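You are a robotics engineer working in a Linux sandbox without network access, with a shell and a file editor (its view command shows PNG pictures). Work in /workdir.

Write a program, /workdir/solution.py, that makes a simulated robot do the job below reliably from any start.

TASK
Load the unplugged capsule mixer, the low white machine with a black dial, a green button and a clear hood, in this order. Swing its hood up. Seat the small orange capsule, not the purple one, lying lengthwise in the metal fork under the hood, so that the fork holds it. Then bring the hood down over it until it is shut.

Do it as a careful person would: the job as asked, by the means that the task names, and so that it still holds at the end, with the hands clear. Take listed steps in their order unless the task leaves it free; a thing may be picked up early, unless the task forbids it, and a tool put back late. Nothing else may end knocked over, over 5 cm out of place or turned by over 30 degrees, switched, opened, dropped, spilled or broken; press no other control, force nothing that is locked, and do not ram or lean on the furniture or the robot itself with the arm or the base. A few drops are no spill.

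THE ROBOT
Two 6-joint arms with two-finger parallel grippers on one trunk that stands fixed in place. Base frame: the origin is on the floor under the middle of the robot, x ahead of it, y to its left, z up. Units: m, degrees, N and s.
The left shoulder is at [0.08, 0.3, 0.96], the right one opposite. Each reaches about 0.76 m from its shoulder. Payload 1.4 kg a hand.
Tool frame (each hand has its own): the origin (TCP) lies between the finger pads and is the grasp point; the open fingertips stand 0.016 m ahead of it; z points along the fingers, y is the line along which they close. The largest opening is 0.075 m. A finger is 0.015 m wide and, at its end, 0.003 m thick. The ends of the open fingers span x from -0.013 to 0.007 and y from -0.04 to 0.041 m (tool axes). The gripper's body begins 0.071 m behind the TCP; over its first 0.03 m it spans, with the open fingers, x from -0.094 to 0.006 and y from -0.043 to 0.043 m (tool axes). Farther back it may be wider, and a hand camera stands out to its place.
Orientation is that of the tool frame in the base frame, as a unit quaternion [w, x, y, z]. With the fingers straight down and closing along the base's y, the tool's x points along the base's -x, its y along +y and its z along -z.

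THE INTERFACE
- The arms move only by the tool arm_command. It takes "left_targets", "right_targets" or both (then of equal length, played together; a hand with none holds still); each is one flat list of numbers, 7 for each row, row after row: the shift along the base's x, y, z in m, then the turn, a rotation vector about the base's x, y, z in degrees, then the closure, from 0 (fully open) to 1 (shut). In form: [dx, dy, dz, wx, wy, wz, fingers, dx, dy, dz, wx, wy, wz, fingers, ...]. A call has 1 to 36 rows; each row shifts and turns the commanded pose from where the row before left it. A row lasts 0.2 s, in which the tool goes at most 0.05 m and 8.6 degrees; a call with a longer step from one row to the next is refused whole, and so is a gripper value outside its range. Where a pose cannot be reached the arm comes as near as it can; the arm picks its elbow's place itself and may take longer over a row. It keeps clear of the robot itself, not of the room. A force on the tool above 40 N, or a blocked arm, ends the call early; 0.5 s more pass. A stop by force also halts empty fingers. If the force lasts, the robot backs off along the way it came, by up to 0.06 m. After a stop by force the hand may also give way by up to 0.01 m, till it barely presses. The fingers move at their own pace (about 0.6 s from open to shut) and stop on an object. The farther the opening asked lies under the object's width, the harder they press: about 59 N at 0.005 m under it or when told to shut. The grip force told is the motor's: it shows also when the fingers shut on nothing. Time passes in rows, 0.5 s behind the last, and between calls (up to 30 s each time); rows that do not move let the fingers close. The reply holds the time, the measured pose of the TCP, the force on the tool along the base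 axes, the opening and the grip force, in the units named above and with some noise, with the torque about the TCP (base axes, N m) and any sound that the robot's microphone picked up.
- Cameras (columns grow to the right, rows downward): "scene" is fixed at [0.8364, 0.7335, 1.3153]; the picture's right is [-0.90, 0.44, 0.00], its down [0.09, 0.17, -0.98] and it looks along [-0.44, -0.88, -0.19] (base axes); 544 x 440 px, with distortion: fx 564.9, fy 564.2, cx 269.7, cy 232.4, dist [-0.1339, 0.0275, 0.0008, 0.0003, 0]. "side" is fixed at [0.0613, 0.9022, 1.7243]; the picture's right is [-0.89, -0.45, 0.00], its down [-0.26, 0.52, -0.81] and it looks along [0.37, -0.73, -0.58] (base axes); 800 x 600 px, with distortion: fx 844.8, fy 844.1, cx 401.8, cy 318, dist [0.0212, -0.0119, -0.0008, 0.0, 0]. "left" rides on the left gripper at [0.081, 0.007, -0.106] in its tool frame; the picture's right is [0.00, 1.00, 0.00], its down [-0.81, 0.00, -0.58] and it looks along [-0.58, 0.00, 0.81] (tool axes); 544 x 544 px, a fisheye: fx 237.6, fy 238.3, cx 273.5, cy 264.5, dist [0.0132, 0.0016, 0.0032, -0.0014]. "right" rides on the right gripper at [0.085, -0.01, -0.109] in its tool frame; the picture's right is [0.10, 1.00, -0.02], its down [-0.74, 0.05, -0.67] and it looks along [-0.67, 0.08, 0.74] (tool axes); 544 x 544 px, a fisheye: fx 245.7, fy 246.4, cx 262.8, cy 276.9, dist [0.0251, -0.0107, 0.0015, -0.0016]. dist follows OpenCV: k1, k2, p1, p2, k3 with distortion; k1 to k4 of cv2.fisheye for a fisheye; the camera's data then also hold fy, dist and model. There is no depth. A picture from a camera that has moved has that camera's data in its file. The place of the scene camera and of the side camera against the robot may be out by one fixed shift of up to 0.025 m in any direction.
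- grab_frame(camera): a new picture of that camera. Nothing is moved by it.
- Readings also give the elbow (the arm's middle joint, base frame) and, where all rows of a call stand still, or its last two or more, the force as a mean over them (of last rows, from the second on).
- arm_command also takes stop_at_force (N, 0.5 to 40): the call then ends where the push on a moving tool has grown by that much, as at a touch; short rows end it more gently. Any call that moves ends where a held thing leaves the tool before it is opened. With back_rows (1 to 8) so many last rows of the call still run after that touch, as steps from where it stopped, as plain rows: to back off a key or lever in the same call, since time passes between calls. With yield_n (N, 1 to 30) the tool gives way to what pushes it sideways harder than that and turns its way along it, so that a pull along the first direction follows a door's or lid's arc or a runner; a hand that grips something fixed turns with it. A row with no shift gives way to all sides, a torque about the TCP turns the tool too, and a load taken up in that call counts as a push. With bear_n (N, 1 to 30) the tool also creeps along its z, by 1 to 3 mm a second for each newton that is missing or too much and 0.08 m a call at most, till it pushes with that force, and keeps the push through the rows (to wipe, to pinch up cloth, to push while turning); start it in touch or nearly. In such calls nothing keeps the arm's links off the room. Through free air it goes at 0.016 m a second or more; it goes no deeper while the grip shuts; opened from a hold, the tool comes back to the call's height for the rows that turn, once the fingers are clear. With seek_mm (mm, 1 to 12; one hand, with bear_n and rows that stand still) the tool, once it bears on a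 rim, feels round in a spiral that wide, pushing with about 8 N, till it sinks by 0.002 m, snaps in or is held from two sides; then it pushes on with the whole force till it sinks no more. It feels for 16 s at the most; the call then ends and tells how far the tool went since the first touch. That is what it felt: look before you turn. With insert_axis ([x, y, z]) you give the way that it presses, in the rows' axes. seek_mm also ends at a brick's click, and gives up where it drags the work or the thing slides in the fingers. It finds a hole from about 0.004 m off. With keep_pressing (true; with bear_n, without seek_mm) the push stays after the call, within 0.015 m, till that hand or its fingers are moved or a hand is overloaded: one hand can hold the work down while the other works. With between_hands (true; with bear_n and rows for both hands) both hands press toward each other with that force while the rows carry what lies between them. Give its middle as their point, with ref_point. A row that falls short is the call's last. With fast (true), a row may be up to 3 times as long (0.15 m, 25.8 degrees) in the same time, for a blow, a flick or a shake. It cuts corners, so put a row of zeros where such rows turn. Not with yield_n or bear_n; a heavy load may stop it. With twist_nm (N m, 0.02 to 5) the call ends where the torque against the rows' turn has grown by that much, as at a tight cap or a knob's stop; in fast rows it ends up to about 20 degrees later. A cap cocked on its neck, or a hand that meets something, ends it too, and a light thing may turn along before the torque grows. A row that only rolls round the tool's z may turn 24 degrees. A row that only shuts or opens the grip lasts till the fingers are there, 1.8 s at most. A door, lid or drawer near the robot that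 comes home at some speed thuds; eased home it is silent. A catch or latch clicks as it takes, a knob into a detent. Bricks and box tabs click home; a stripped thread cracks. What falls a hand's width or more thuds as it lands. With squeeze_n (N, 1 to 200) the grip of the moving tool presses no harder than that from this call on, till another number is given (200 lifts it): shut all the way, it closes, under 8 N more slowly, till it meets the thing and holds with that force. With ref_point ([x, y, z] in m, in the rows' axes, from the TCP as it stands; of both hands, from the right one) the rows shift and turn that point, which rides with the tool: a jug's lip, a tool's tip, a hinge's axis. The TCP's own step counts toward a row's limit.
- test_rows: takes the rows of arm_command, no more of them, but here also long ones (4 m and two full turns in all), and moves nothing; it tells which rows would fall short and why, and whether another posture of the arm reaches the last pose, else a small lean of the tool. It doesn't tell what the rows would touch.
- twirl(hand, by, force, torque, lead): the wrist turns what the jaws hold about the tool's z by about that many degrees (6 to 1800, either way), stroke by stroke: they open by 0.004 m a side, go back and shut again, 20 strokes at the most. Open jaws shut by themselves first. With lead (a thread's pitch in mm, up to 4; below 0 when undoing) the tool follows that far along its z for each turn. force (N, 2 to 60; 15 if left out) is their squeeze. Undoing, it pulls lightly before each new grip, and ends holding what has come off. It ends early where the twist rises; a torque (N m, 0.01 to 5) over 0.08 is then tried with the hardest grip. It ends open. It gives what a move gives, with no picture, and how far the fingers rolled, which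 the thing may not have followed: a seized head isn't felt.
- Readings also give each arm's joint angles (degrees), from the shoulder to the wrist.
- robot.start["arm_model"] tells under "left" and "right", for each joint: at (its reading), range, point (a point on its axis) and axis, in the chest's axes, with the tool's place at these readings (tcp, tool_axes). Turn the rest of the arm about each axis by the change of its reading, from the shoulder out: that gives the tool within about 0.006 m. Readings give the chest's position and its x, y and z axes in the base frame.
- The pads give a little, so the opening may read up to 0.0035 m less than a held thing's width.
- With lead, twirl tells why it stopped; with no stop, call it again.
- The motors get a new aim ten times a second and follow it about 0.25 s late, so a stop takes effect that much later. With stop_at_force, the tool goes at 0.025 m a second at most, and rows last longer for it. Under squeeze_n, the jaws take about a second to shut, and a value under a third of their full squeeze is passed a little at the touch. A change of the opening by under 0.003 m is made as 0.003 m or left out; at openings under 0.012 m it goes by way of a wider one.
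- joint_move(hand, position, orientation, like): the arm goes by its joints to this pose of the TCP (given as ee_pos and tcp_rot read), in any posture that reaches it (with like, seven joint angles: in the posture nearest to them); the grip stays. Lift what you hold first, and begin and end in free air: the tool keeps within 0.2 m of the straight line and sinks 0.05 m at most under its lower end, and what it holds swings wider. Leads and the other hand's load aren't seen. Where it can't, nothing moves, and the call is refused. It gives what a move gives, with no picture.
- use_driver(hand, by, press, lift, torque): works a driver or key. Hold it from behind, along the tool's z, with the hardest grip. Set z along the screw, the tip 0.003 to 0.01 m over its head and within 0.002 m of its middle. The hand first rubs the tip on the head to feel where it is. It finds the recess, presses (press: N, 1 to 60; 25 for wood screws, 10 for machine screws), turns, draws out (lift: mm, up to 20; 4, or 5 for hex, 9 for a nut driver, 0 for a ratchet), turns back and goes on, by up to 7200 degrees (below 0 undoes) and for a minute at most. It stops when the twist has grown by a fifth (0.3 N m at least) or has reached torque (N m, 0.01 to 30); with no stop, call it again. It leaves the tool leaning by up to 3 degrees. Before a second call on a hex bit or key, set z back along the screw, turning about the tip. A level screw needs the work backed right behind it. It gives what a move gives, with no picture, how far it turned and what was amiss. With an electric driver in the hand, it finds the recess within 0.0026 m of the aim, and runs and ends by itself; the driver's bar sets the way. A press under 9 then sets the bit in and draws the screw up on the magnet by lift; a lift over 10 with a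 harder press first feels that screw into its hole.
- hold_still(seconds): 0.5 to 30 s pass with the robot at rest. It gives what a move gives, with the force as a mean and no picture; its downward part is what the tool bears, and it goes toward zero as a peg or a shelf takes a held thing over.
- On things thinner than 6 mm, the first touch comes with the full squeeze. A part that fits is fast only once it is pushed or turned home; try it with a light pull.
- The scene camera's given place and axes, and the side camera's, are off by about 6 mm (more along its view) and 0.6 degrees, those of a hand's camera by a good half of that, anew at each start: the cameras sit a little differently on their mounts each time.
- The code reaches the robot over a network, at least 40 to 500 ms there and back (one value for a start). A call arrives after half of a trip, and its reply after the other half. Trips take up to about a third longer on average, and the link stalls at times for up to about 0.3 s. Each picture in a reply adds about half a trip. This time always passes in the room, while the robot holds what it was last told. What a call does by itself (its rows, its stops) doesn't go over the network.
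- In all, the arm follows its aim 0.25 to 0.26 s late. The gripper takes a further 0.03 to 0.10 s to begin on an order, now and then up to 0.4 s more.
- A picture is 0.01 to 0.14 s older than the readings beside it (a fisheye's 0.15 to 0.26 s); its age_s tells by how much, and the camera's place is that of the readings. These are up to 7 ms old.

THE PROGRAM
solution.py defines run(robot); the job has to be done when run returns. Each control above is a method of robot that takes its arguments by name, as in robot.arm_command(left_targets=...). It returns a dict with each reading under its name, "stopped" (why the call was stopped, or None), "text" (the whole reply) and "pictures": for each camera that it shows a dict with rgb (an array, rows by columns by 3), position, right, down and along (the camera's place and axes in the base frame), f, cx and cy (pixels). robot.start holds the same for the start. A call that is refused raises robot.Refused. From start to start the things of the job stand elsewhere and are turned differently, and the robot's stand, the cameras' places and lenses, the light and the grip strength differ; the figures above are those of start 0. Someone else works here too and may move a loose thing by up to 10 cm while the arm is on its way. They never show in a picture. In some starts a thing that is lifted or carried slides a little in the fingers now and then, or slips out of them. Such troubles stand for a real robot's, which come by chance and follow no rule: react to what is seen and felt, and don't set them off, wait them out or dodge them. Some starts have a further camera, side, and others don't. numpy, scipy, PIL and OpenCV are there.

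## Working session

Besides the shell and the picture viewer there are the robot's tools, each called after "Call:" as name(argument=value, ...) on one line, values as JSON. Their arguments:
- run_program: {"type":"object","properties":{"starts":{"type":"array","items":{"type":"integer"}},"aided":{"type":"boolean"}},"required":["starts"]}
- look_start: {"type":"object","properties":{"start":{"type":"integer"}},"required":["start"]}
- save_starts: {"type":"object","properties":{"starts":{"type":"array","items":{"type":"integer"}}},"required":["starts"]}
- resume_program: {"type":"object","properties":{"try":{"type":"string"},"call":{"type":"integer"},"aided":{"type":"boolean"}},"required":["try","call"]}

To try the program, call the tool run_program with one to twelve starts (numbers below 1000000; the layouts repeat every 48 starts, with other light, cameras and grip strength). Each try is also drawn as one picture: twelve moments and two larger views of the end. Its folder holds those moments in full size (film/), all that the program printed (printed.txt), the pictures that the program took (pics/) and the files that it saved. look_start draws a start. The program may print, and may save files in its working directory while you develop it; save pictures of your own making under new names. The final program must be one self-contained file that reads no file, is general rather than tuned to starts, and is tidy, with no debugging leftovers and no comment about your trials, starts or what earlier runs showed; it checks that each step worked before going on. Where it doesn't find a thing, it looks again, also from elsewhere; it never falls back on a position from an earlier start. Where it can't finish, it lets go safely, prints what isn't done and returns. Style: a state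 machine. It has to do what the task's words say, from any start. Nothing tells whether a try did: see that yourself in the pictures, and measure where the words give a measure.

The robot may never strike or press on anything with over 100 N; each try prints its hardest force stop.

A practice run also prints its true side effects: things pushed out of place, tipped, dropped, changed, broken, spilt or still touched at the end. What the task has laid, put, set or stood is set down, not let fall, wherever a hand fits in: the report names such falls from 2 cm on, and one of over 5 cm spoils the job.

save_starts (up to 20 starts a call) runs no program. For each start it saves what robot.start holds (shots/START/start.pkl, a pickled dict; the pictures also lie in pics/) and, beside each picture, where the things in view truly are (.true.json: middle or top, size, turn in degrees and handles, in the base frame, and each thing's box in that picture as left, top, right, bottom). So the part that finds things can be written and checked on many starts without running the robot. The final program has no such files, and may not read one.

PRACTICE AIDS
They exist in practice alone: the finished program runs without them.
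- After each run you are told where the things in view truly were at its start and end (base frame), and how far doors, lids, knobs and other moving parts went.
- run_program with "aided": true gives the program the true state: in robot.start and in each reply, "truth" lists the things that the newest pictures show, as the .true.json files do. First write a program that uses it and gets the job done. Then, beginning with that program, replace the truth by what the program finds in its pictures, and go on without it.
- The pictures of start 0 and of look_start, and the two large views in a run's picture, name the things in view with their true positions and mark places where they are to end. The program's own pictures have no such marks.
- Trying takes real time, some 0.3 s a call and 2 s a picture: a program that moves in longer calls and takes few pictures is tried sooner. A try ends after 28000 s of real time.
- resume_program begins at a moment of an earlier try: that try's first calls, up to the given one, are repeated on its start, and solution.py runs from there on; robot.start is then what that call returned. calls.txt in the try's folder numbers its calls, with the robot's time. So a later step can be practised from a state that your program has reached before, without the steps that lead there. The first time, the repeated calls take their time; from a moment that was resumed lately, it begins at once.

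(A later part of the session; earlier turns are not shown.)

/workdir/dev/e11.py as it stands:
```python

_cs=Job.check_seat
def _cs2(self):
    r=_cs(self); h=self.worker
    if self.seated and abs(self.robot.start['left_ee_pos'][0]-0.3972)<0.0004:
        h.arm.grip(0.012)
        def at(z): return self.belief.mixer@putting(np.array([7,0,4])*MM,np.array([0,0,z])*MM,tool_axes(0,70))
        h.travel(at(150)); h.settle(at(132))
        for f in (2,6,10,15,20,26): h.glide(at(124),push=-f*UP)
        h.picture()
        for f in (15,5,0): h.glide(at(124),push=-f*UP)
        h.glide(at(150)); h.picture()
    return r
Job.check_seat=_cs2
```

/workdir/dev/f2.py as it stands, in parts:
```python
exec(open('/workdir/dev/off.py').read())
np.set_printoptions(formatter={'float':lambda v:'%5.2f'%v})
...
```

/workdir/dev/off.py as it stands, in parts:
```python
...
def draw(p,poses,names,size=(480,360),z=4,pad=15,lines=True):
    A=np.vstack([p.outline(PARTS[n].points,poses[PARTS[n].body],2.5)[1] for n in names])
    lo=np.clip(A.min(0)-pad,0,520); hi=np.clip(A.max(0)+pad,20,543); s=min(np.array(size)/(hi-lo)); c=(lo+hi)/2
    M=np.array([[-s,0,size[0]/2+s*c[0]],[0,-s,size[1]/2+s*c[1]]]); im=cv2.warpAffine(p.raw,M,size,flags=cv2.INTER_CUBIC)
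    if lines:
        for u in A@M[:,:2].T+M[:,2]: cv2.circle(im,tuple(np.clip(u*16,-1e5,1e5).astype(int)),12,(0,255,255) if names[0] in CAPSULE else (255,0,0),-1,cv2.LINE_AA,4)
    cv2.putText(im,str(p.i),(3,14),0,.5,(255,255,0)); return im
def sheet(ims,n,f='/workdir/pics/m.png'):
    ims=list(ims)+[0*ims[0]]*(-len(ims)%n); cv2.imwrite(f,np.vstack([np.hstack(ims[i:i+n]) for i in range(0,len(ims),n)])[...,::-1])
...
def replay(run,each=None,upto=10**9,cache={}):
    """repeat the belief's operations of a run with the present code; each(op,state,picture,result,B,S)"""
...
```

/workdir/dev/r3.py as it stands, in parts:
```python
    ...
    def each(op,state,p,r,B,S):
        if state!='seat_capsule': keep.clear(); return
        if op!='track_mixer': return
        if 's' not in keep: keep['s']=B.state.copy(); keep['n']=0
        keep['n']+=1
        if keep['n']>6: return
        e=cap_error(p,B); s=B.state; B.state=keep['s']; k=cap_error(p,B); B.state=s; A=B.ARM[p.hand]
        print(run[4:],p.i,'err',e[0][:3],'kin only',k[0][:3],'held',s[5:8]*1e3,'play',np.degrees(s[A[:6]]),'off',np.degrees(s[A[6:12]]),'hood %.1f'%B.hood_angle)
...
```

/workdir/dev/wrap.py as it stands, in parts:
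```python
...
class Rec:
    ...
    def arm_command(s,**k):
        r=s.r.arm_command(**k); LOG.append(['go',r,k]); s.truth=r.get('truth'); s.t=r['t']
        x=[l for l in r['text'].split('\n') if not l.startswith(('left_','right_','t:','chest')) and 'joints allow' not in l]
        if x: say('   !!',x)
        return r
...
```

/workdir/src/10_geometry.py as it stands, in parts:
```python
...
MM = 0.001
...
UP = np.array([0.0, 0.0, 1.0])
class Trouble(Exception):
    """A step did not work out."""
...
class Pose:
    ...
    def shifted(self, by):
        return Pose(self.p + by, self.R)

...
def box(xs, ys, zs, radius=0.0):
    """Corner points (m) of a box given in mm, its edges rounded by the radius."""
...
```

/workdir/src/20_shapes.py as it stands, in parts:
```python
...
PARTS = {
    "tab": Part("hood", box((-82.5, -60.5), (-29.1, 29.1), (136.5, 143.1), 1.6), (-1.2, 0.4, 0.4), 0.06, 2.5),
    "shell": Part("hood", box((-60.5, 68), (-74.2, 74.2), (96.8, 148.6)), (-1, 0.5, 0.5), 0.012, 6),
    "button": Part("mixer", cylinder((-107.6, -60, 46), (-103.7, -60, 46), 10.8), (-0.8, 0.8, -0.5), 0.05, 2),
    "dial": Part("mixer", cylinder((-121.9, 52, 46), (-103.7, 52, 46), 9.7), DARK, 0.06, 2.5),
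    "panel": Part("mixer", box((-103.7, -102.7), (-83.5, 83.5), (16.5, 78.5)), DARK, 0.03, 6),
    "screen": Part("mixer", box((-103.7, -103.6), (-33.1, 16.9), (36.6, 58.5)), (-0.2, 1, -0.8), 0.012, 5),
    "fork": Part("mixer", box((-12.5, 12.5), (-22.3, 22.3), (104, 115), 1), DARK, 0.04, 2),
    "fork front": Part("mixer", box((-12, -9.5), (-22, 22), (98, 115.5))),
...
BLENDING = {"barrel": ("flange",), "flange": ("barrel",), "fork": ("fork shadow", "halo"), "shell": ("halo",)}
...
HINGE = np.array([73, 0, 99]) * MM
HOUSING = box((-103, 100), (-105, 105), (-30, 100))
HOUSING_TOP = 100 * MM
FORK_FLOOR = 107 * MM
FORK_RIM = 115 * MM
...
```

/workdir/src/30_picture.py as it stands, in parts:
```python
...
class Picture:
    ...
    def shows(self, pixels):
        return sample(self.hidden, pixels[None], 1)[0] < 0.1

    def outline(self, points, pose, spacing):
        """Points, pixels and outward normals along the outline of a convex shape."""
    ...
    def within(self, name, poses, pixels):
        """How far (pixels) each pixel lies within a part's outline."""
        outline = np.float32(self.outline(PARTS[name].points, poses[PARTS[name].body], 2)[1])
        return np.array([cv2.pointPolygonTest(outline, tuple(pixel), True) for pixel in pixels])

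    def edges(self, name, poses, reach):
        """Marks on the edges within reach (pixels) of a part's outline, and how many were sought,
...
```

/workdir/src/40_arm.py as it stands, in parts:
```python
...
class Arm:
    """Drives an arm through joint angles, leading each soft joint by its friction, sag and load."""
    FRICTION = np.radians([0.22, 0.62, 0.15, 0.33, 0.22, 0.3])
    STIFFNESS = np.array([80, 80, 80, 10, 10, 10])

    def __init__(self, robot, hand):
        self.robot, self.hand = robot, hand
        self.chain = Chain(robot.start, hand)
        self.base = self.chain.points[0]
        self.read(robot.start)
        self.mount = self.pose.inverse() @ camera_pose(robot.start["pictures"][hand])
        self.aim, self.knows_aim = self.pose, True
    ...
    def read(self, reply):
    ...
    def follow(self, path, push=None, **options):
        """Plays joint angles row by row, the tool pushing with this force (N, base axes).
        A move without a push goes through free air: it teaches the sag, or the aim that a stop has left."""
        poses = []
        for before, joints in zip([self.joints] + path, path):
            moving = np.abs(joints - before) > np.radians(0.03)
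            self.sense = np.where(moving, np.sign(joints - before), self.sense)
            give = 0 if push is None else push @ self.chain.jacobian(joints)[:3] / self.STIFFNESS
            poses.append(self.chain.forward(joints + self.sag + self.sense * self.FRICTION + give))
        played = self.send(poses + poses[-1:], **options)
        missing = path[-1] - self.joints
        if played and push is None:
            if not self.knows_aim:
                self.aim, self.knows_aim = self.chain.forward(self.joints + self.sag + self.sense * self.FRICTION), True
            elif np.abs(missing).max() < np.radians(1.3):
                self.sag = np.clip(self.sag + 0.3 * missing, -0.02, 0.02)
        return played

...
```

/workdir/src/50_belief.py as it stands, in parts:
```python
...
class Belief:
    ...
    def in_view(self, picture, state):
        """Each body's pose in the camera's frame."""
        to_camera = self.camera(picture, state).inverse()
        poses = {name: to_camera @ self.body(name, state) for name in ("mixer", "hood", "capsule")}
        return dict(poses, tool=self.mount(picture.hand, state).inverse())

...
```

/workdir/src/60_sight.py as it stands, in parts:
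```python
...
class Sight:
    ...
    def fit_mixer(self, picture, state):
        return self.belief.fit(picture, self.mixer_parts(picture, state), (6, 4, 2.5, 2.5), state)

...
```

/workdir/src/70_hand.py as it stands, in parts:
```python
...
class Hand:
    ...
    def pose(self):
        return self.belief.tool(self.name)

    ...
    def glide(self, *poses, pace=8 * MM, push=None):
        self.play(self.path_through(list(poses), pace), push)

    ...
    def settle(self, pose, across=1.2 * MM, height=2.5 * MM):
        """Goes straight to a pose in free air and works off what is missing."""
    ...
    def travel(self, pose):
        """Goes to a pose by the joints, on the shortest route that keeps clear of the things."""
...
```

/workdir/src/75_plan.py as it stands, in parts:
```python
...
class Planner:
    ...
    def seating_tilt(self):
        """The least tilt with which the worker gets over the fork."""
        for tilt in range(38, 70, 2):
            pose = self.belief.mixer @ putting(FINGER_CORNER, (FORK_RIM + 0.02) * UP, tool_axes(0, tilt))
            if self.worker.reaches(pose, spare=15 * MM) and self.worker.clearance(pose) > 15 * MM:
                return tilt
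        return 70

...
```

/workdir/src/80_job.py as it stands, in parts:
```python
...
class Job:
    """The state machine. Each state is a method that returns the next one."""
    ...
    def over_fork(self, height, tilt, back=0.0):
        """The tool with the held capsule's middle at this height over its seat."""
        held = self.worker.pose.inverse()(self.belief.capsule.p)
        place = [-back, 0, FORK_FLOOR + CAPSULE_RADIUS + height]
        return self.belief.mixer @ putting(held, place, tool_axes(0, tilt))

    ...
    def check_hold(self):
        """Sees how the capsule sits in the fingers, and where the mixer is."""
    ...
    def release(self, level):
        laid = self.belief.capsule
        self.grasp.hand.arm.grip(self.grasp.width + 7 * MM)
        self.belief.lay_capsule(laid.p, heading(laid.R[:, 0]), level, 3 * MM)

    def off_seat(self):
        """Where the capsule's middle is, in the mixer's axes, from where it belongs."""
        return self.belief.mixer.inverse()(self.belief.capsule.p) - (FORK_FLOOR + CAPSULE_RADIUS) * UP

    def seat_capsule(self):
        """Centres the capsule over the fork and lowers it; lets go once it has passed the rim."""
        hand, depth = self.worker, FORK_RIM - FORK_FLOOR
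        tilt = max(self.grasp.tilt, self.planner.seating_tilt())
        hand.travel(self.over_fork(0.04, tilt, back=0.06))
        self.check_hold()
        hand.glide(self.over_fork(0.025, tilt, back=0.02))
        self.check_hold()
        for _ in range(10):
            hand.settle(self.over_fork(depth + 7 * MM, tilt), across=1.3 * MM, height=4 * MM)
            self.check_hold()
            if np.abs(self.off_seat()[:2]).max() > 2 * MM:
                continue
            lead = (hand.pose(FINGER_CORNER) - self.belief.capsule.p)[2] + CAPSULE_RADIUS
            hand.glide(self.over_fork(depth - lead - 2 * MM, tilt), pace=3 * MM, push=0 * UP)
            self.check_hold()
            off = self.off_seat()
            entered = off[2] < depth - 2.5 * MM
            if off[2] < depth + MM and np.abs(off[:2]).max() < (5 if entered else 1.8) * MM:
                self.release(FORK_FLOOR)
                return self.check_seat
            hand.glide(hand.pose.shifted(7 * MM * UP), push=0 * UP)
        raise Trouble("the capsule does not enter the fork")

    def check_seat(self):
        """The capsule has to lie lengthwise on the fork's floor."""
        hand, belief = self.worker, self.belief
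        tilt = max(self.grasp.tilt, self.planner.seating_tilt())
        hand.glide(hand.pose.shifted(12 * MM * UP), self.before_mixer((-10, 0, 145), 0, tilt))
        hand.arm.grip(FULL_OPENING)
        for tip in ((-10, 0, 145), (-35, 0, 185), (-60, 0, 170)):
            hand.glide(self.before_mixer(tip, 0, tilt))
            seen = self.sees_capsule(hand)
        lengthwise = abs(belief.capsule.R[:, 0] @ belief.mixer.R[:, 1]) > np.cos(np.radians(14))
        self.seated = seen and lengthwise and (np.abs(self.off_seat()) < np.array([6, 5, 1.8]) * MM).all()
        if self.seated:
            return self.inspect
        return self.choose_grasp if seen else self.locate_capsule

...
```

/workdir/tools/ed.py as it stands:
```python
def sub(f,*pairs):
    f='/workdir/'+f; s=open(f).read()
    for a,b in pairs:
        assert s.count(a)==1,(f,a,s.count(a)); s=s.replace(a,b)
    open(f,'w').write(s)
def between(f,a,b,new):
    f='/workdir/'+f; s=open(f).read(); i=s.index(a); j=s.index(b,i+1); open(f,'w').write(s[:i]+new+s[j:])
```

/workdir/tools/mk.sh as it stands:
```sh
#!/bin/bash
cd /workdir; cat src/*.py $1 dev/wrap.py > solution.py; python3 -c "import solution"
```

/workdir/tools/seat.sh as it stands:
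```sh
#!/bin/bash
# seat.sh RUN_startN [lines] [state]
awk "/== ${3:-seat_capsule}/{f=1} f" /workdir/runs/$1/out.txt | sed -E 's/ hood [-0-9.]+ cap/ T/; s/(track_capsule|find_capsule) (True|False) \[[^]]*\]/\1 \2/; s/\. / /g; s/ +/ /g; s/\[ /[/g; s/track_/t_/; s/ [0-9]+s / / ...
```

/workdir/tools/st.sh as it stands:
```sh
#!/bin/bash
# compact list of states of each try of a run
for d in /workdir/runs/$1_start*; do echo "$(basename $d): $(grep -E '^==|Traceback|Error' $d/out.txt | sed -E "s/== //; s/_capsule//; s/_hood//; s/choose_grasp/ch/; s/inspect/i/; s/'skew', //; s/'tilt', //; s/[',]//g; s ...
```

```bash
cd /workdir && python3 - <<'E'
import sys; sys.path.insert(0,'tools')
from ed import *
sub('src/20_shapes.py',('HOUSING = box((-103, 100), (-105, 105), (-30, 100))','HOUSING = box((-103, 100), (-105, 105), (-30, 97))'),
 ('HOUSING_TOP = 100 * MM','HOUSING_TOP = 95 * MM'),('FORK_FLOOR = 107 * MM','FORK_FLOOR = 108 * MM'),
 ('box((-12.5, 12.5), (-22.3, 22.3), (104, 115), 1)','box((-12, 12), (-21.7, 21.7), (104, 115), 1)'))
sub('src/40_arm.py',('''    STIFFNESS = np''','''    PRESLIDE = np.radians([0.2, 0.04, 0.1, 0.3, 0.3, 0.2])
    STIFFNESS = np'''),
('''            moving = np.abs(joints - before) > np.radians(0.03)
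            self.sense = np.where(moving, np.sign(joints - before), self.sense)
''','''            way = np.sign(joints - before)
            self.sense = way + (self.sense - way) * np.exp(-np.abs(joints - before) / self.PRESLIDE)
'''))
between('src/80_job.py','    def seat_capsule(self):','    def check_seat(self):','''    def seat_capsule(self):
        """Stands the capsule on the fork's front wall and slides it on till it sinks in behind the wall."""
        hand, rim = self.worker, FORK_RIM - FORK_FLOOR
        tilt = max(self.grasp.tilt, self.planner.seating_tilt())
        hand.travel(self.over_fork(0.04, tilt, back=0.06))
        self.check_hold()
        hand.glide(self.over_fork(0.025, tilt, back=0.03))
        self.check_hold()
        for _ in range(4):
            hand.settle(self.over_fork(rim + 8 * MM, tilt, back=11 * MM), across=2.5 * MM, height=4 * MM)
            self.check_hold()
            highest = 0
            for back in np.arange(9, -12, -2.5) * MM:
                hand.glide(self.over_fork(rim - 2 * MM, tilt, back), pace=2 * MM, push=-1.5 * UP)
                x, _, z = self.off_seat()
                highest = max(highest, z)
                if z < min(highest - 3 * MM, rim - 2 * MM) or x > 4 * MM:
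                    break
            hand.glide(hand.pose, push=-UP)
            self.check_hold()
            if self.off_seat()[2] < rim - 2 * MM:
                self.release(FORK_FLOOR)
                return self.check_seat
            hand.glide(hand.pose.shifted(9 * MM * UP), push=0 * UP)
        raise Trouble("the capsule does not enter the fork")

''')
E
cat > dev/e12.py <<'E'

Job.MOST_TROUBLES=1; Job.MOST_STATES=30
E
cat dev/e11.py >> dev/e12.py; tools/mk.sh dev/e12.py
```

```text
(no output)
```

Call:
run_program(starts=[0,5,13,41], aided=true)

```text
start 0: the program ran to its end; ended at 297 s after 146 calls; force stops 0; side effects: none; picture: runs/013_start0/film.png
truly, at the start (base frame, m): mixer hood middle [0.641, 0.138, 0.996], turned to -0.0 degrees (shut 0.0, open 100.0); cement capsule middle [0.576, -0.273, 0.87], turned 85.0 degrees; mixer fork inside top [0.641, 0.138, 0.97], turned -87.0 degrees; mixer time dial middle [0.526, 0.184, 0.909], turned to 0.0 degrees (shut 0.0, open 140.0); mixer start button middle [0.54, 0.072, 0.909], slid to -0.0 (shut 0.0, open 0.003); capsule mixer middle [0.64, 0.138, 0.913], turned -87.0 degrees; cement capsule middle [0.698, -0.326, 0.87], turned -87.0 degrees; mixer fork middle [0.644, 0.139, 0.971], slid to 0.0 (shut -0.005, open 0.005); root canal top drawer middle [0.67, 0.32, 0.729], slid to 0.0 (shut 0.0, open 0.36); composite syringe middle [0.704, 0.425, 0.871], turned -87.0 degrees; brace top drawer middle [0.703, -0.244, 0.729], slid to -0.0 (shut 0.0, open 0.36); dappen dish middle [0.775, -0.274, 0.877], turned -87.0 degrees; root canal third drawer middle [0.67, 0.32, 0.591], slid to 0.0 (shut 0.0, open 0.36); control vial middle [0.817, 0.379, 0.893], turned -87.0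 degrees; brace third drawer middle [0.703, -0.244, 0.591], slid to 0.0 (shut 0.0, open 0.36); capsule mixer cord middle [0.814, 0.171, 0.886]
truly, at the end (base frame, m): mixer hood middle [0.642, 0.139, 0.996], turned to -0.0 degrees (shut 0.0, open 100.0); cement capsule middle [0.638, 0.141, 0.978], turned 93.0 degrees; mixer fork inside top [0.641, 0.139, 0.97], turned -87.0 degrees; mixer time dial middle [0.526, 0.184, 0.909], turned to 0.0 degrees (shut 0.0, open 140.0); mixer fork middle [0.644, 0.139, 0.971], slid to 0.0 (shut -0.005, open 0.005); mixer start button middle [0.541, 0.073, 0.909], slid to -0.0 (shut 0.0, open 0.003); capsule mixer middle [0.64, 0.139, 0.913], turned -87.0 degrees; cement capsule middle [0.698, -0.326, 0.87], turned -87.0 degrees; composite syringe middle [0.704, 0.425, 0.871], turned -87.0 degrees
truly, parts that move: mixer hood turns from 0 (shut) to 100 (open) degrees: -0 at the start, -0 to 87.9 on the way, -0 at the end; mixer time dial turns from 0 (shut) to 140 (open) degrees: 0 at the start, 0 to 0 on the way, 0 at the end; mixer start button slides from 0 (shut) to 3 (open) mm: -0 at the start, -0 to -0 on the way, -0 at the end; mixer fork slides from -5 (shut) to 5 (open) mm: 0 at the start, -0.4 to 0.2 on the way, 0 at the end; root canal top drawer slides from 0 (shut) to 360 (open) mm: 0 at the start, 0 to 0 on the way, 0 at the end; brace top drawer slides from 0 (shut) to 360 (open) mm: -0 at the start, -0 to -0 on the way, -0 at the end; root canal third drawer slides from 0 (shut) to 360 (open) mm: 0 at the start, 0 to 0 on the way, 0 at the end; brace third drawer slides from 0 (shut) to 360 (open) mm: 0 at the start, 0 to 0 on the way, 0 at the end
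check_seat: the left hand was stopped
The capsule is seated and the hood is shut.

start 5: the program ran to its end; ended at 218 s after 129 calls; force stops 0; side effects: none; picture: runs/013_start5/film.png
truly, at the start (base frame, m): mixer hood middle [0.634, 0.144, 0.983], turned to -0.0 degrees (shut 0.0, open 100.0); cement capsule middle [0.576, -0.108, 0.857], turned 145.0 degrees; mixer fork inside top [0.634, 0.144, 0.957], turned -85.0 degrees; mixer time dial middle [0.518, 0.187, 0.896], turned to 0.0 degrees (shut 0.0, open 140.0); mixer start button middle [0.535, 0.076, 0.896], slid to -0.0 (shut 0.0, open 0.003); capsule mixer middle [0.633, 0.144, 0.9], turned -85.0 degrees; mixer fork middle [0.637, 0.145, 0.958], slid to 0.0 (shut -0.005, open 0.005); root canal top drawer middle [0.659, 0.327, 0.716], slid to 0.0 (shut 0.0, open 0.36); cement capsule middle [0.693, -0.215, 0.857], turned -85.0 degrees; composite syringe middle [0.69, 0.432, 0.858], turned -85.0 degrees; brace top drawer middle [0.706, -0.236, 0.716], slid to -0.0 (shut 0.0, open 0.36); dappen dish middle [0.778, -0.265, 0.864], turned -85.0 degrees; root canal third drawer middle [0.659, 0.327, 0.578], slid to 0.0 (shut 0.0, open 0.36); control vial middle [0.804, 0.389, 0.878], turned -85.0 degrees; capsule mixer cord middle [0.806, 0.181, 0.873]; brace third drawer middle [0.706, -0.236, 0.578], slid to 0.0 (shut 0.0, open 0.36)
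truly, at the end (base frame, m): mixer hood middle [0.635, 0.145, 0.983], turned to -0.0 degrees (shut 0.0, open 100.0); cement capsule middle [0.632, 0.144, 0.965], turned 94.0 degrees; mixer fork inside top [0.634, 0.145, 0.957], turned -85.0 degrees; mixer time dial middle [0.518, 0.187, 0.896], turned to 0.0 degrees (shut 0.0, open 140.0); mixer fork middle [0.637, 0.145, 0.958], slid to 0.0 (shut -0.005, open 0.005); mixer start button middle [0.535, 0.076, 0.896], slid to -0.0 (shut 0.0, open 0.003); capsule mixer middle [0.633, 0.144, 0.9], turned -85.0 degrees; cement capsule middle [0.693, -0.215, 0.857], turned -85.0 degrees; composite syringe middle [0.69, 0.432, 0.858], turned -85.0 degrees
truly, parts that move: mixer hood turns from 0 (shut) to 100 (open) degrees: -0 at the start, -0 to 89.9 on the way, -0 at the end; mixer time dial turns from 0 (shut) to 140 (open) degrees: 0 at the start, 0 to 0 on the way, 0 at the end; mixer start button slides from 0 (shut) to 3 (open) mm: -0 at the start, -0 to -0 on the way, -0 at the end; mixer fork slides from -5 (shut) to 5 (open) mm: 0 at the start, -0.1 to 0.2 on the way, 0 at the end; root canal top drawer slides from 0 (shut) to 360 (open) mm: 0 at the start, 0 to 0 on the way, 0 at the end; brace top drawer slides from 0 (shut) to 360 (open) mm: -0 at the start, -0 to -0 on the way, -0 at the end; root canal third drawer slides from 0 (shut) to 360 (open) mm: 0 at the start, 0 to 0 on the way, 0 at the end; brace third drawer slides from 0 (shut) to 360 (open) mm: 0 at the start, 0 to 0 on the way, 0 at the end
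The capsule is seated and the hood is shut.

start 13: the program ran to its end; ended at 224 s after 125 calls; force stops 0; side effects: none; picture: runs/013_start13/film.png
truly, at the start (base frame, m): mixer hood middle [0.608, -0.287, 0.984], turned to -0.0 degrees (shut 0.0, open 100.0); cement capsule middle [0.514, -0.512, 0.858], turned 160.0 degrees; mixer fork inside top [0.608, -0.287, 0.958], turned -129.0 degrees; mixer start button middle [0.489, -0.267, 0.897], slid to -0.0 (shut 0.0, open 0.003); mixer time dial middle [0.554, -0.176, 0.897], turned to 0.0 degrees (shut 0.0, open 140.0); capsule mixer middle [0.607, -0.286, 0.901], turned -129.0 degrees; mixer fork middle [0.61, -0.289, 0.958], slid to 0.0 (shut -0.005, open 0.005); cement capsule middle [0.513, -0.624, 0.858], turned -129.0 degrees; brace top drawer middle [0.395, -0.611, 0.717], slid to -0.0 (shut 0.0, open 0.36); composite test block middle [0.61, -0.599, 0.859], turned -124.0 degrees; capsule mixer cord middle [0.755, -0.374, 0.875]; dappen dish middle [0.426, -0.682, 0.865], turned -129.0 degrees; composite test block middle [0.547, -0.677, 0.859], turned -124.0 degrees; root canal top drawer middle [0.752, -0.173, 0.717], slid to 0.0 (shut 0.0, open 0.36); brace third drawer middle [0.395, -0.611, 0.578], slid to 0.0 (shut 0.0, open 0.36)
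truly, at the end (base frame, m): mixer hood middle [0.608, -0.287, 0.984], turned to -0.0 degrees (shut 0.0, open 100.0); cement capsule middle [0.608, -0.285, 0.966], turned 51.0 degrees; mixer fork inside top [0.608, -0.287, 0.958], turned -129.0 degrees; mixer start button middle [0.49, -0.267, 0.897], slid to -0.0 (shut 0.0, open 0.003); mixer fork middle [0.611, -0.289, 0.958], slid to 0.0 (shut -0.005, open 0.005); mixer time dial middle [0.554, -0.175, 0.897], turned to 0.0 degrees (shut 0.0, open 140.0); capsule mixer middle [0.607, -0.286, 0.901], turned -129.0 degrees; cement capsule middle [0.513, -0.624, 0.858], turned -129.0 degrees
truly, parts that move: mixer hood turns from 0 (shut) to 100 (open) degrees: -0 at the start, -0 to 90.1 on the way, -0 at the end; mixer start button slides from 0 (shut) to 3 (open) mm: -0 at the start, -0 to -0 on the way, -0 at the end; mixer time dial turns from 0 (shut) to 140 (open) degrees: 0 at the start, 0 to 0 on the way, 0 at the end; mixer fork slides from -5 (shut) to 5 (open) mm: 0 at the start, -0.4 to 0 on the way, 0 at the end; brace top drawer slides from 0 (shut) to 360 (open) mm: -0 at the start, -0 to -0 on the way, -0 at the end; root canal top drawer slides from 0 (shut) to 360 (open) mm: 0 at the start, 0 to 0 on the way, 0 at the end; brace third drawer slides from 0 (shut) to 360 (open) mm: 0 at the start, 0 to 0 on the way, 0 at the end; spore incubator power switch turns from -25 (shut) to 25 (open) degrees: -25 at the start, -25 to -25 on the way, -25 at the end
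The capsule is seated and the hood is shut.

start 41: the program ran to its end; ended at 218 s after 124 calls; force stops 0; side effects: none; picture: runs/013_start41/film.png
truly, at the start (base frame, m): mixer hood middle [0.655, 0.041, 0.999], turned to -0.0 degrees (shut 0.0, open 100.0); cement capsule middle [0.656, -0.151, 0.873], turned 31.0 degrees; mixer fork inside top [0.654, 0.041, 0.973], turned -93.0 degrees; mixer time dial middle [0.545, 0.099, 0.912], turned to 0.0 degrees (shut 0.0, open 140.0); cement capsule middle [0.705, -0.283, 0.873], turned -93.0 degrees; brace top drawer middle [0.674, -0.346, 0.732], slid to -0.0 (shut 0.0, open 0.36); mixer start button middle [0.547, -0.013, 0.912], slid to -0.0 (shut 0.0, open 0.003); composite syringe middle [0.75, 0.318, 0.874], turned -93.0 degrees; root canal top drawer middle [0.705, 0.219, 0.732], slid to 0.0 (shut 0.0, open 0.36); dappen dish middle [0.741, -0.384, 0.88], turned -93.0 degrees; capsule mixer middle [0.653, 0.041, 0.916], turned -93.0 degrees; mixer fork middle [0.658, 0.041, 0.974], slid to 0.0 (shut -0.005, open 0.005); brace third drawer middle [0.674, -0.346, 0.594], slid to 0.0 (shut 0.0, open 0.36); root canal third drawer middle [0.705, 0.219, 0.594], slid to 0.0 (shut 0.0, open 0.36); composite test block middle [0.836, -0.309, 0.874], turned -88.0 degrees; rinse cup middle [0.807, -0.458, 0.907], turned -93.0 degrees
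truly, at the end (base frame, m): mixer hood middle [0.655, 0.041, 0.999], turned to -0.0 degrees (shut 0.0, open 100.0); cement capsule middle [0.652, 0.042, 0.981], turned 87.0 degrees; mixer fork inside top [0.655, 0.041, 0.973], turned -93.0 degrees; mixer time dial middle [0.545, 0.099, 0.912], turned to 0.0 degrees (shut 0.0, open 140.0); mixer start button middle [0.548, -0.013, 0.912], slid to -0.0 (shut 0.0, open 0.003); cement capsule middle [0.705, -0.283, 0.873], turned -93.0 degrees; mixer fork middle [0.658, 0.041, 0.974], slid to 0.0 (shut -0.005, open 0.005); capsule mixer middle [0.654, 0.041, 0.916], turned -93.0 degrees; dappen dish middle [0.741, -0.384, 0.88], turned -93.0 degrees; composite syringe middle [0.75, 0.318, 0.874], turned -93.0 degrees
truly, parts that move: mixer hood turns from 0 (shut) to 100 (open) degrees: -0 at the start, -0 to 72.6 on the way, -0 at the end; mixer time dial turns from 0 (shut) to 140 (open) degrees: 0 at the start, 0 to 0 on the way, 0 at the end; brace top drawer slides from 0 (shut) to 360 (open) mm: -0 at the start, -0 to -0 on the way, -0 at the end; mixer start button slides from 0 (shut) to 3 (open) mm: -0 at the start, -0 to -0 on the way, -0 at the end; root canal top drawer slides from 0 (shut) to 360 (open) mm: 0 at the start, 0 to 0 on the way, 0 at the end; mixer fork slides from -5 (shut) to 5 (open) mm: 0 at the start, 0 to 0.2 on the way, 0 at the end; brace third drawer slides from 0 (shut) to 360 (open) mm: 0 at the start, 0 to 0 on the way, 0 at the end; root canal third drawer slides from 0 (shut) to 360 (open) mm: 0 at the start, 0 to 0 on the way, 0 at the end
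The capsule is seated and the hood is shut.
```

```bash
cd /workdir && tools/st.sh 013; tools/seat.sh 013_start0 42 | cut -c1-200; grep -h '!!' runs/013_start*/out.txt | cut -c1-200
```

```text
013_start0: survey|i|unlatch|i|raise|i|locate|ch|pick (right -90 40 az -4)|relay|ch|pick (left -90 40 az -7)|seat|check_seat|TROUBLE Trouble(the left hand was stopped)|recover|i|lower|i|recover|
013_start13: survey|i|unlatch|i|raise|i|locate|ch|pick (right 180 40 az -20)|relay|ch|pick (right -90 40 az 34)|seat|check_seat|i|lower|i|recover|
013_start41: survey|i|unlatch|i|raise|i|locate|ch|pick (right 0 40 az 30)|relay|ch|pick (left -90 47 az -57)|seat|check_seat|i|lower|i|recover|
013_start5: survey|i|unlatch|i|raise|i|locate|ch|pick (left 0 47 az -31)|relay|ch|pick (left -90 40 az 24)|seat|check_seat|i|lower|i|recover|
== seat_capsule 
 81 l 15 tip [-57.1 0.3 155.5] err [0.8 0.6 2.4] F [6.4 -2.2 1.3] T [-58 -4 159.] 90.0 7
 82 t_capsule True 92 held [3 0.2 15.5] [91 -1 -138.] rel [-58.6 0.1 157.4] T [-58 -4 159.] 90.0 7
 83 l 5 tip [-28.7 -1 139.7] err [-0.5 -0.8 1.3] F [-5.9 2.2 -2 ] T [-31 -2 143.] 90.0 7
 84 t_capsule True 91 held [2.9 0.2 15.8] [91 -2 -137.] rel [-30 -0.2 141 ] T [-31 -2 143.] 90.0 7
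 85 l 4 tip [-9.5 -0.4 128 ] err [-0.1 -0.2 -0.4] F [-6.4 1.2 -2.7] T [-14 1 128.] 91.0 6
 86 t_capsule True 91 held [2.8 0.2 15.9] [91 -2 -137.] rel [-10.6 0.6 129.4] T [-14 1 128.] 91.0 6
 87 l 5 tip [-10.7 1.7 119.8] err [-3.1 1.7 1.4] F [-3 1.2 1.2] push [-0 -0 -1.5] T [-14 2 122.] 91.0 6
 88 l 3 tip [-8 0.4 119.6] err [-2.8 0.5 1.2] F [-7.7 2.2 -0.4] push [-0 -0 -1.5] T [-12 1 122.] 90.0 6
 89 l 3 tip [-6.4 0.3 120.1] err [-3.7 0.3 1.7] F [-8 2.8 -0.2] push [-0 -0 -1.5] T [-11 1 122.] 90.0 6
 90 l 4 tip [-4.9 -0.1 120.1] err [-4.7 -0.2 1.7] F [-8.5 3.1 -0.1] push [-0 -0 -1.5] T [-10 0 123.] 90.0 6
 91 l 4 tip [-2.4 -0.5 120.7] err [-4.7 -0.6 2.3] F [-7.9 2 -0.1] push [-0 -0 -1.5] T [-8 0 123.] 90.0 6
 92 l 4 tip [1.9 -0.5 121.2] err [-2.9 -0.5 2.8] F [-8.5 2.4 -0.2] push [-0 -0 -1.5] T [-5 -1 123.] 90.0 6
 93 l 4 tip [4.3 0.1 117.1] err [-3 0.1 -1.3] F [-9.2 2.6 -2.2] push [-0 -0 -1.5] T [-3 1 119.] 91.0 5
 94 l 1 tip [4.3 0 117.4] err [0 -0.1 0.3] F [-8.2 2 -2.6] push [-0 -0 -1.] T [-3 1 119.] 91.0 5
 95 t_capsule True 90 held [2.3 0.2 15.8] [92 -3 -137.] rel [3.4 0.8 119.4] T [-3 1 119.] 91.0 5
 96 l grip 40.0 -> 40.0 0.0 T [-2 1 115.] 90.0 0
== check_seat 
 97 l 5 tip [-9.7 -1 144.1] err [0.4 -1 -0.9] F [0.6 0.5 -0.6] T [-2 2 115.] 89.0 0
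 98 l grip 75.0 -> 75.0 0.0 T [-2 2 115.] 89.0 0
 99 l 1 tip [-10.2 -0.7 144 ] err [-0.2 -0.7 -1 ] F [2 0.3 -0.2] T [-2 2 115.] 89.0 0
 100 t_capsule True 88 rel [0.4 3 115.4] T [-2 2 115.] 89.0 0
 101 l 7 tip [-35.3 -0.4 180.9] err [-0.2 -0.4 -4.1] F [0.2 0.8 -2.8] T [-2 2 115.] 89.0 0
 102 t_capsule True 89 rel [-0.6 3 115.7] T [-2 2 115.] 89.0 0
 103 l 4 tip [-60.2 -1 172 ] err [-0.1 -1 2 ] F [6 -2.1 2.7] T [-2 2 115.] 89.0 0
 104 t_capsule True 89 rel [-0.1 2.9 115.1] T [-2 2 115.] 89.0 0
 105 l grip 12.0 -> 12.3 0.0 T [-2 2 115.] 89.0 0
 106 l 7 tip [16.2 0.8 149.7] err [1.6 0.9 0.7] F [3.7 -1.9 0.7] T [-2 2 115.] 89.0 0
 107 l 4 tip [15.2 0.3 136.4] err [0.7 0.3 5.4] F [-0.4 0.5 1.8] T [-2 2 115.] 89.0 0
 108 l 1 tip [14.5 -0.1 134.1] err [-0.1 -0.1 3.1] F [0.9 0.2 2.1] T [-2 2 115.] 89.0 0
 109 l 1 tip [14.3 0.5 132.5] err [-0.3 0.5 1.5] F [0.7 0 1.5] T [-2 2 115.] 89.0 0
 110 l 2 tip [12.9 0.2 120.3] err [-1.6 0.1 -2.6] F [3.7 -1.5 3.9] push [-0 -0 -2.] T [-1 3 116.] 89.0 7
 111 l 1 tip [12.7 0.7 117.4] err [-1.9 0.6 -5.6] F [-0.4 0.7 5.7] push [-0 -0 -6.] T [-2 2 116.] 89.0 7
 112 l 1 tip [11.7 0.6 115 ] err [-2.9 0.4 -7.9] F [3.1 -1.8 8.7] push [-0 -0 -10.] T [-2 2 116.] 90.0 7
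 113 l 2 tip [10.9 0.5 111.1] err [-3.6 0.3 -11.9] F [2.2 -0.7 12.7] push [-0 -0 -15.] T [-2 2 116.] 90.0 9
 114 l 2 tip [8.9 0.1 104.9] err [-5.6 -0.2 -18.1] F [0.3 0.1 15.8] push [-0 -0 -20.] T [-2 2 116.] 90.0 9
 !! ['stops so far: 1', 'stopped in row 5 (left hand): the arm was blocked (hand on something outside); the commanded pose is now the measured one']
 115 l 3 tip [18.1 -2.5 120.2] err [3.7 -2.3 -2.7] F [-7.6 4.1 1.9] push [-0 -0 -26.] T [-3 2 115.] 90.0 0
== TROUBLE Trouble('the left hand was stopped')
== recover 
 !! ['stops so far: 1']
 116 l 4 tip [9.2 1.9 122.7] err [-9.1 3.8 -27.5] F [0.9 1.1 -3.4] T [-3 2 115.] 90.0 0
   !! ['stops so far: 1', 'stopped in row 5 (left hand): the arm was blocked (hand on something outside); the commanded pose is now the measured one']
   !! ['stops so far: 1']
   !! ['stops so far: 1']
   !! ['stops so far: 1']
   !! ['stops so far: 1']
   !! ['stops so far: 1']
   !! ['stops so far: 1']
   !! ['stops so far: 1']
   !! ['stops so far: 1']
   !! ['stops so far: 1']
   !! ['stops so far: 1']
   !! ['stops so far: 1']
   !! ['stops so far: 1']
   !! ['stops so far: 1']
   !! ['stops so far: 1']
   !! ['stops so far: 1']
   !! ['stops so far: 1']
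   !! ['stops so far: 1']
   !! ['stops so far: 1']
   !! ['stops so far: 1']
   !! ['stops so far: 1']
   !! ['stops so far: 1']
   !! ['stops so far: 1']
   !! ['heard: click', 'stops so far: 1']
   !! ['stops so far: 1']
   !! ['stops so far: 1']
   !! ['stops so far: 1']
   !! ['stops so far: 1']
   !! ['stops so far: 1']
   !! ['heard: click']
   !! ['heard: click']
   !! ['heard: click']
```

View /workdir/runs/013_start5/film.png

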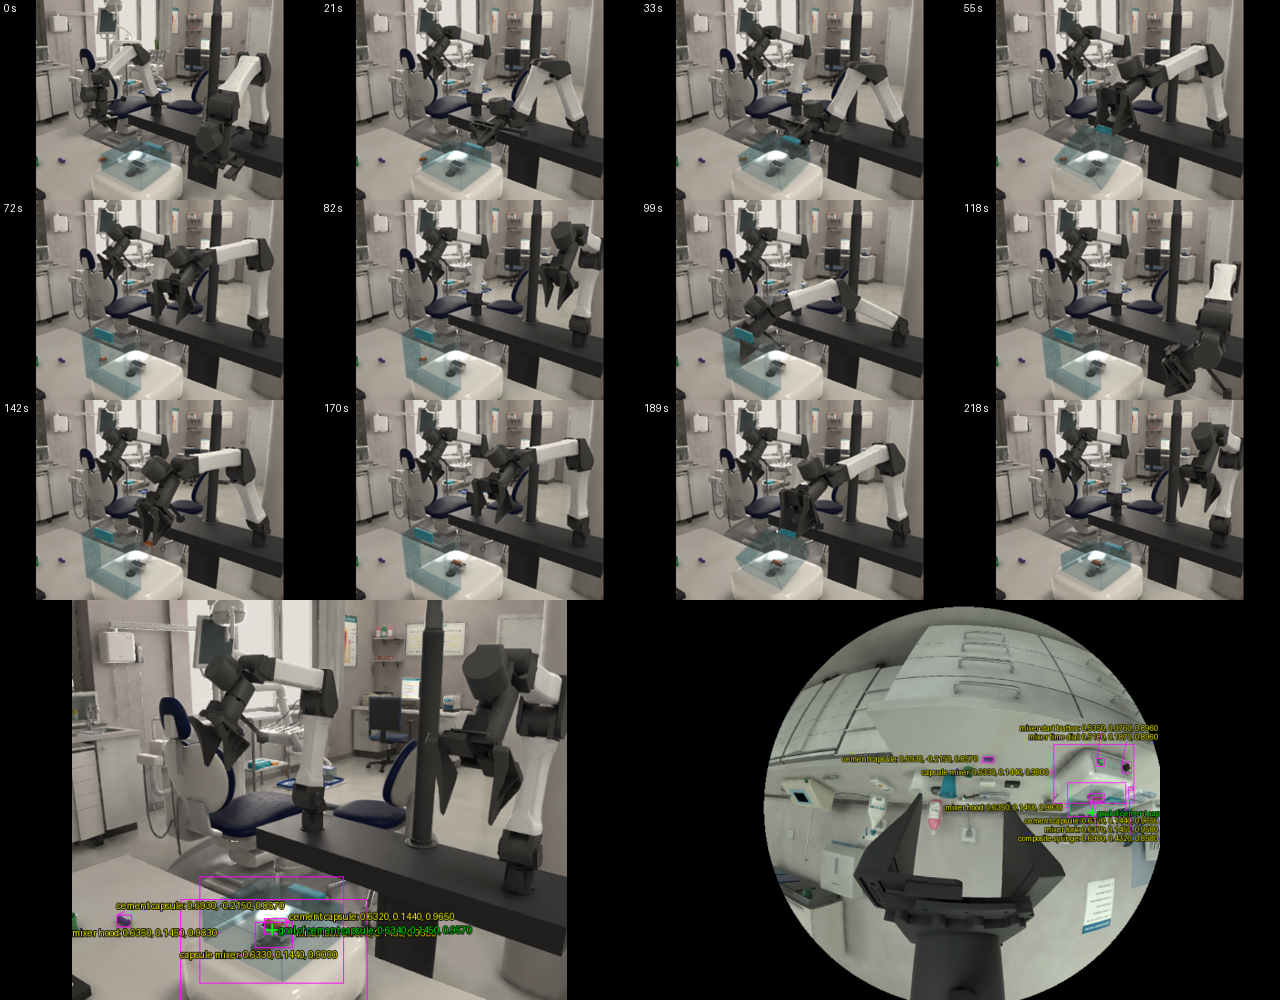

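```bash
cd /workdir && for s in 5 13 41; do tools/seat.sh 013_start$s 34 | sed -n '7,$p' | awk '/== inspect/{exit} 1' | sed -E 's/ F \[[^]]*\]//; s/push \[[^]]*\]//; s/ err \[[^]]*\]//' | grep -v -E 'grip 75|tip \[-(9|10|3[45]|6[01]|59)\.[0-9] [-0-9. ]* 1[4-9]'; done; sed -i "s/and 'joints allow' not in l\]/and 'joints allow' not in l and 'stops so far' not in l]/" dev/wrap.py
```

```text
 83 t_capsule True 92 held [6.3 0.2 15.1] [92 -3 -139.] rel [-12.1 1.8 128.8] T [-12 1 129.] 90.0 5
 84 l 5 tip [-7 -0.3 122.5]  T [-11 2 122.] 90.0 5
 85 l 3 tip [-6.5 1.1 122.3]  T [-10 1 122.] 90.0 5
 86 l 4 tip [-3.1 0.2 122.7]  T [-7 1 123.] 90.0 5
 87 l 4 tip [0.4 -1.2 117.2]  T [-3 -2 117.] 90.0 5
 88 l 1 tip [0.4 -1.4 117.2]  T [-3 -2 117.] 90.0 5
 89 t_capsule True 91 held [6.3 0.2 15 ] [92 -3 -140.] rel [-4 -0.8 117 ] T [-3 -2 117.] 90.0 5
 90 l grip 40.0 -> 40.3 0.1 T [-2 -1 115.] 89.0 0
== check_seat 
 91 l 5 tip [-8.7 -0 145.5] T [-2 -1 115.] 89.0 0
 94 t_mixer False [640 145.1 850.7] 5.0 hood 88.5
 94 t_capsule True 91 rel [-4.4 -2.9 116.7] T [-2 -1 115.] 89.0 0
 96 t_capsule True 91 rel [-4.8 -0.7 116.5] T [-2 -1 115.] 89.0 0
 97 l 4 tip [-58.8 -1.5 171.9] T [-2 -1 115.] 89.0 0
 98 t_capsule True 91 rel [-4.5 -0.7 116.2] T [-2 -1 115.] 89.0 0
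 82 t_capsule True 49 held [8.3 0.6 16.8] [90 -1 -144.] rel [-11.3 0.4 129.4] T [-11 1 129.] 90.0 9
 83 r 6 tip [-6.9 -1.3 125.5]  T [-11 -0 122.] 90.0 8
 84 r 3 tip [-5.5 -0.7 124.4]  T [-11 0 122.] 90.0 7
 85 r 4 tip [-1.9 1 124.6]  T [-7 2 123.] 90.0 6
 86 r 3 tip [2 -0.7 125 ]  T [-3 0 123.] 90.0 6
 87 r 3 tip [3.3 -0.1 117.8]  T [-1 2 116.] 90.0 5
 88 r 1 tip [3.3 0.1 117.8]  T [-1 2 116.] 90.0 5
 89 t_capsule True 49 held [8.1 0.6 16.3] [91 -1 -144.] rel [-1.4 0.8 115.6] T [-1 2 116.] 90.0 5
 89 t_mixer False [613.5 -290.8 850.4] -39.6 hood 89.2
 90 r grip 40.0 -> 40.3 0.0 T [-2 1 115.] 90.0 0
== check_seat 
 91 r 5 tip [-11.1 1.7 146.1] T [-2 1 115.] 90.0 0
 93 r 1 tip [-10 0.2 145.6] T [-2 1 115.] 90.0 0
 94 t_mixer False [613.5 -290.8 850.4] -39.6 hood 89.2
 94 t_capsule True 47 rel [-2.1 0.8 115.4] T [-2 1 115.] 90.0 0
 96 t_capsule True 47 rel [-1.9 1.2 115.7] T [-2 1 115.] 90.0 0
 98 t_capsule True 47 rel [-2.1 1.4 115.7] T [-2 1 115.] 90.0 0
 83 t_capsule True 84 held [7.1 0.4 13.5] [91 -3 -129.] rel [-10.7 1.6 130.9] T [-11 0 131.] 90.0 15
 84 l 6 tip [-3.2 -1.3 124.5]  T [-10 -0 123.] 90.0 14
 85 l 3 tip [-2.4 -1.4 124.9]  T [-9 -0 124.] 90.0 14
 86 l 3 tip [0.5 -1.8 124.6]  T [-6 -1 124.] 90.0 14
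 87 l 3 tip [2.8 -0.1 117.9]  T [-3 1 117.] 90.0 14
 88 l 1 tip [2.8 -0.2 118 ]  T [-3 1 117.] 90.0 14
 89 t_capsule True 83 held [7.1 0.4 13.3] [92 -4 -128.] rel [-3.4 0.6 116.5] T [-3 1 117.] 90.0 14
 89 t_mixer False [660.1 45.8 865.7] -2.9 hood 71.8
 90 l grip 40.0 -> 40.2 0.0 T [-3 1 115.] 90.0 0
== check_seat 
 91 l 5 tip [-7.8 -1.9 144.8] T [-3 1 115.] 90.0 0
 93 l 1 tip [-8.9 -1.3 144.4] T [-3 1 115.] 90.0 0
 94 t_capsule True 84 rel [-4.9 0.9 115.5] T [-3 1 115.] 90.0 0
 96 t_capsule True 84 rel [-3.2 0.8 115.4] T [-3 1 115.] 90.0 0
 98 t_capsule True 84 rel [-3.2 0.8 115.5] T [-3 1 115.] 90.0 0
```

```bash
cd /workdir && cat > dev/v2.py <<'E'
# v2.py run:idx,idx ... : near views with the mixer's fit (replayed)
exec(open('/workdir/dev/off.py').read())
ims=[]
for a in sys.argv[1:]:
    run,idx=a.split(':'); idx=[int(i) for i in idx.split(',')]
    def each(op,state,p,r,B,S):
        if p.i in idx and op=='track_mixer':
            f=S.fit_mixer(p,B.state); print(run,p.i,r,{n:(f.matched[n],f.sought[n]) for n in f.sought})
            poses=B.in_view(p,f.state); im=draw(p,poses,('fork',),size=(480,320),pad=22,lines=False)
            A=p.outline(PARTS['fork'].points,poses['mixer'],2.5)[1]; lo=np.clip(A.min(0)-22,0,520); hi=np.clip(A.max(0)+22,20,543); s=min(np.array([480,320])/(hi-lo)); c=(lo+hi)/2
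            spots,px,_=p.outline(PARTS['fork'].points,poses['mixer'],2); ok=p.shows(px)
            for cv in BLENDING['fork']: ok&=p.within(cv,poses,px)<-.3
            for P,col in ((px[ok],(255,0,0)),(p.edges('fork',poses,2.5)[0].pixels,(0,255,0))):
                for u in (c-P)*s+[240,160]: cv2.circle(im,tuple((u*16).astype(int)),24,col,-1,cv2.LINE_AA,4)
            ims.append(im)
    replay(run,each,max(idx))
sheet(ims,3)
E
OMP_NUM_THREADS=1 python3 dev/v2.py 013_start13:82,89,94 013_start41:83,89,96 013_start5:89,94,98
```

```text
013_start13 82 True {'tab': (0, 0), 'shell': (25, 40), 'fork': (19, 21)}
013_start13 89 False {'tab': (0, 0), 'shell': (20, 36), 'fork': (6, 20)}
013_start13 94 False {'tab': (10, 32), 'shell': (45, 46), 'fork': (2, 18)}
013_start41 83 True {'tab': (8, 28), 'shell': (44, 61), 'button': (0, 0), 'dial': (0, 0), 'panel': (34, 60), 'screen': (0, 0), 'fork': (34, 50)}
013_start41 89 False {'tab': (4, 12), 'shell': (35, 47), 'button': (0, 0), 'dial': (0, 0), 'panel': (34, 66), 'screen': (13, 15), 'fork': (8, 17)}
013_start41 96 True {'tab': (61, 61), 'shell': (56, 67), 'button': (0, 0), 'dial': (0, 0), 'panel': (39, 40), 'screen': (0, 0), 'fork': (9, 17)}
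013_start5 89 True {'tab': (0, 0), 'shell': (31, 33), 'button': (19, 19), 'dial': (0, 0), 'panel': (17, 69), 'screen': (43, 57), 'fork': (6, 14)}
013_start5 94 False {'tab': (16, 37), 'shell': (25, 43), 'button': (16, 17), 'dial': (0, 0), 'panel': (8, 63), 'screen': (21, 40), 'fork': (7, 15)}
013_start5 98 True {'tab': (46, 46), 'shell': (37, 48), 'button': (40, 40), 'dial': (40, 44), 'panel': (51, 95), 'screen': (32, 36), 'fork': (11, 15)}
```

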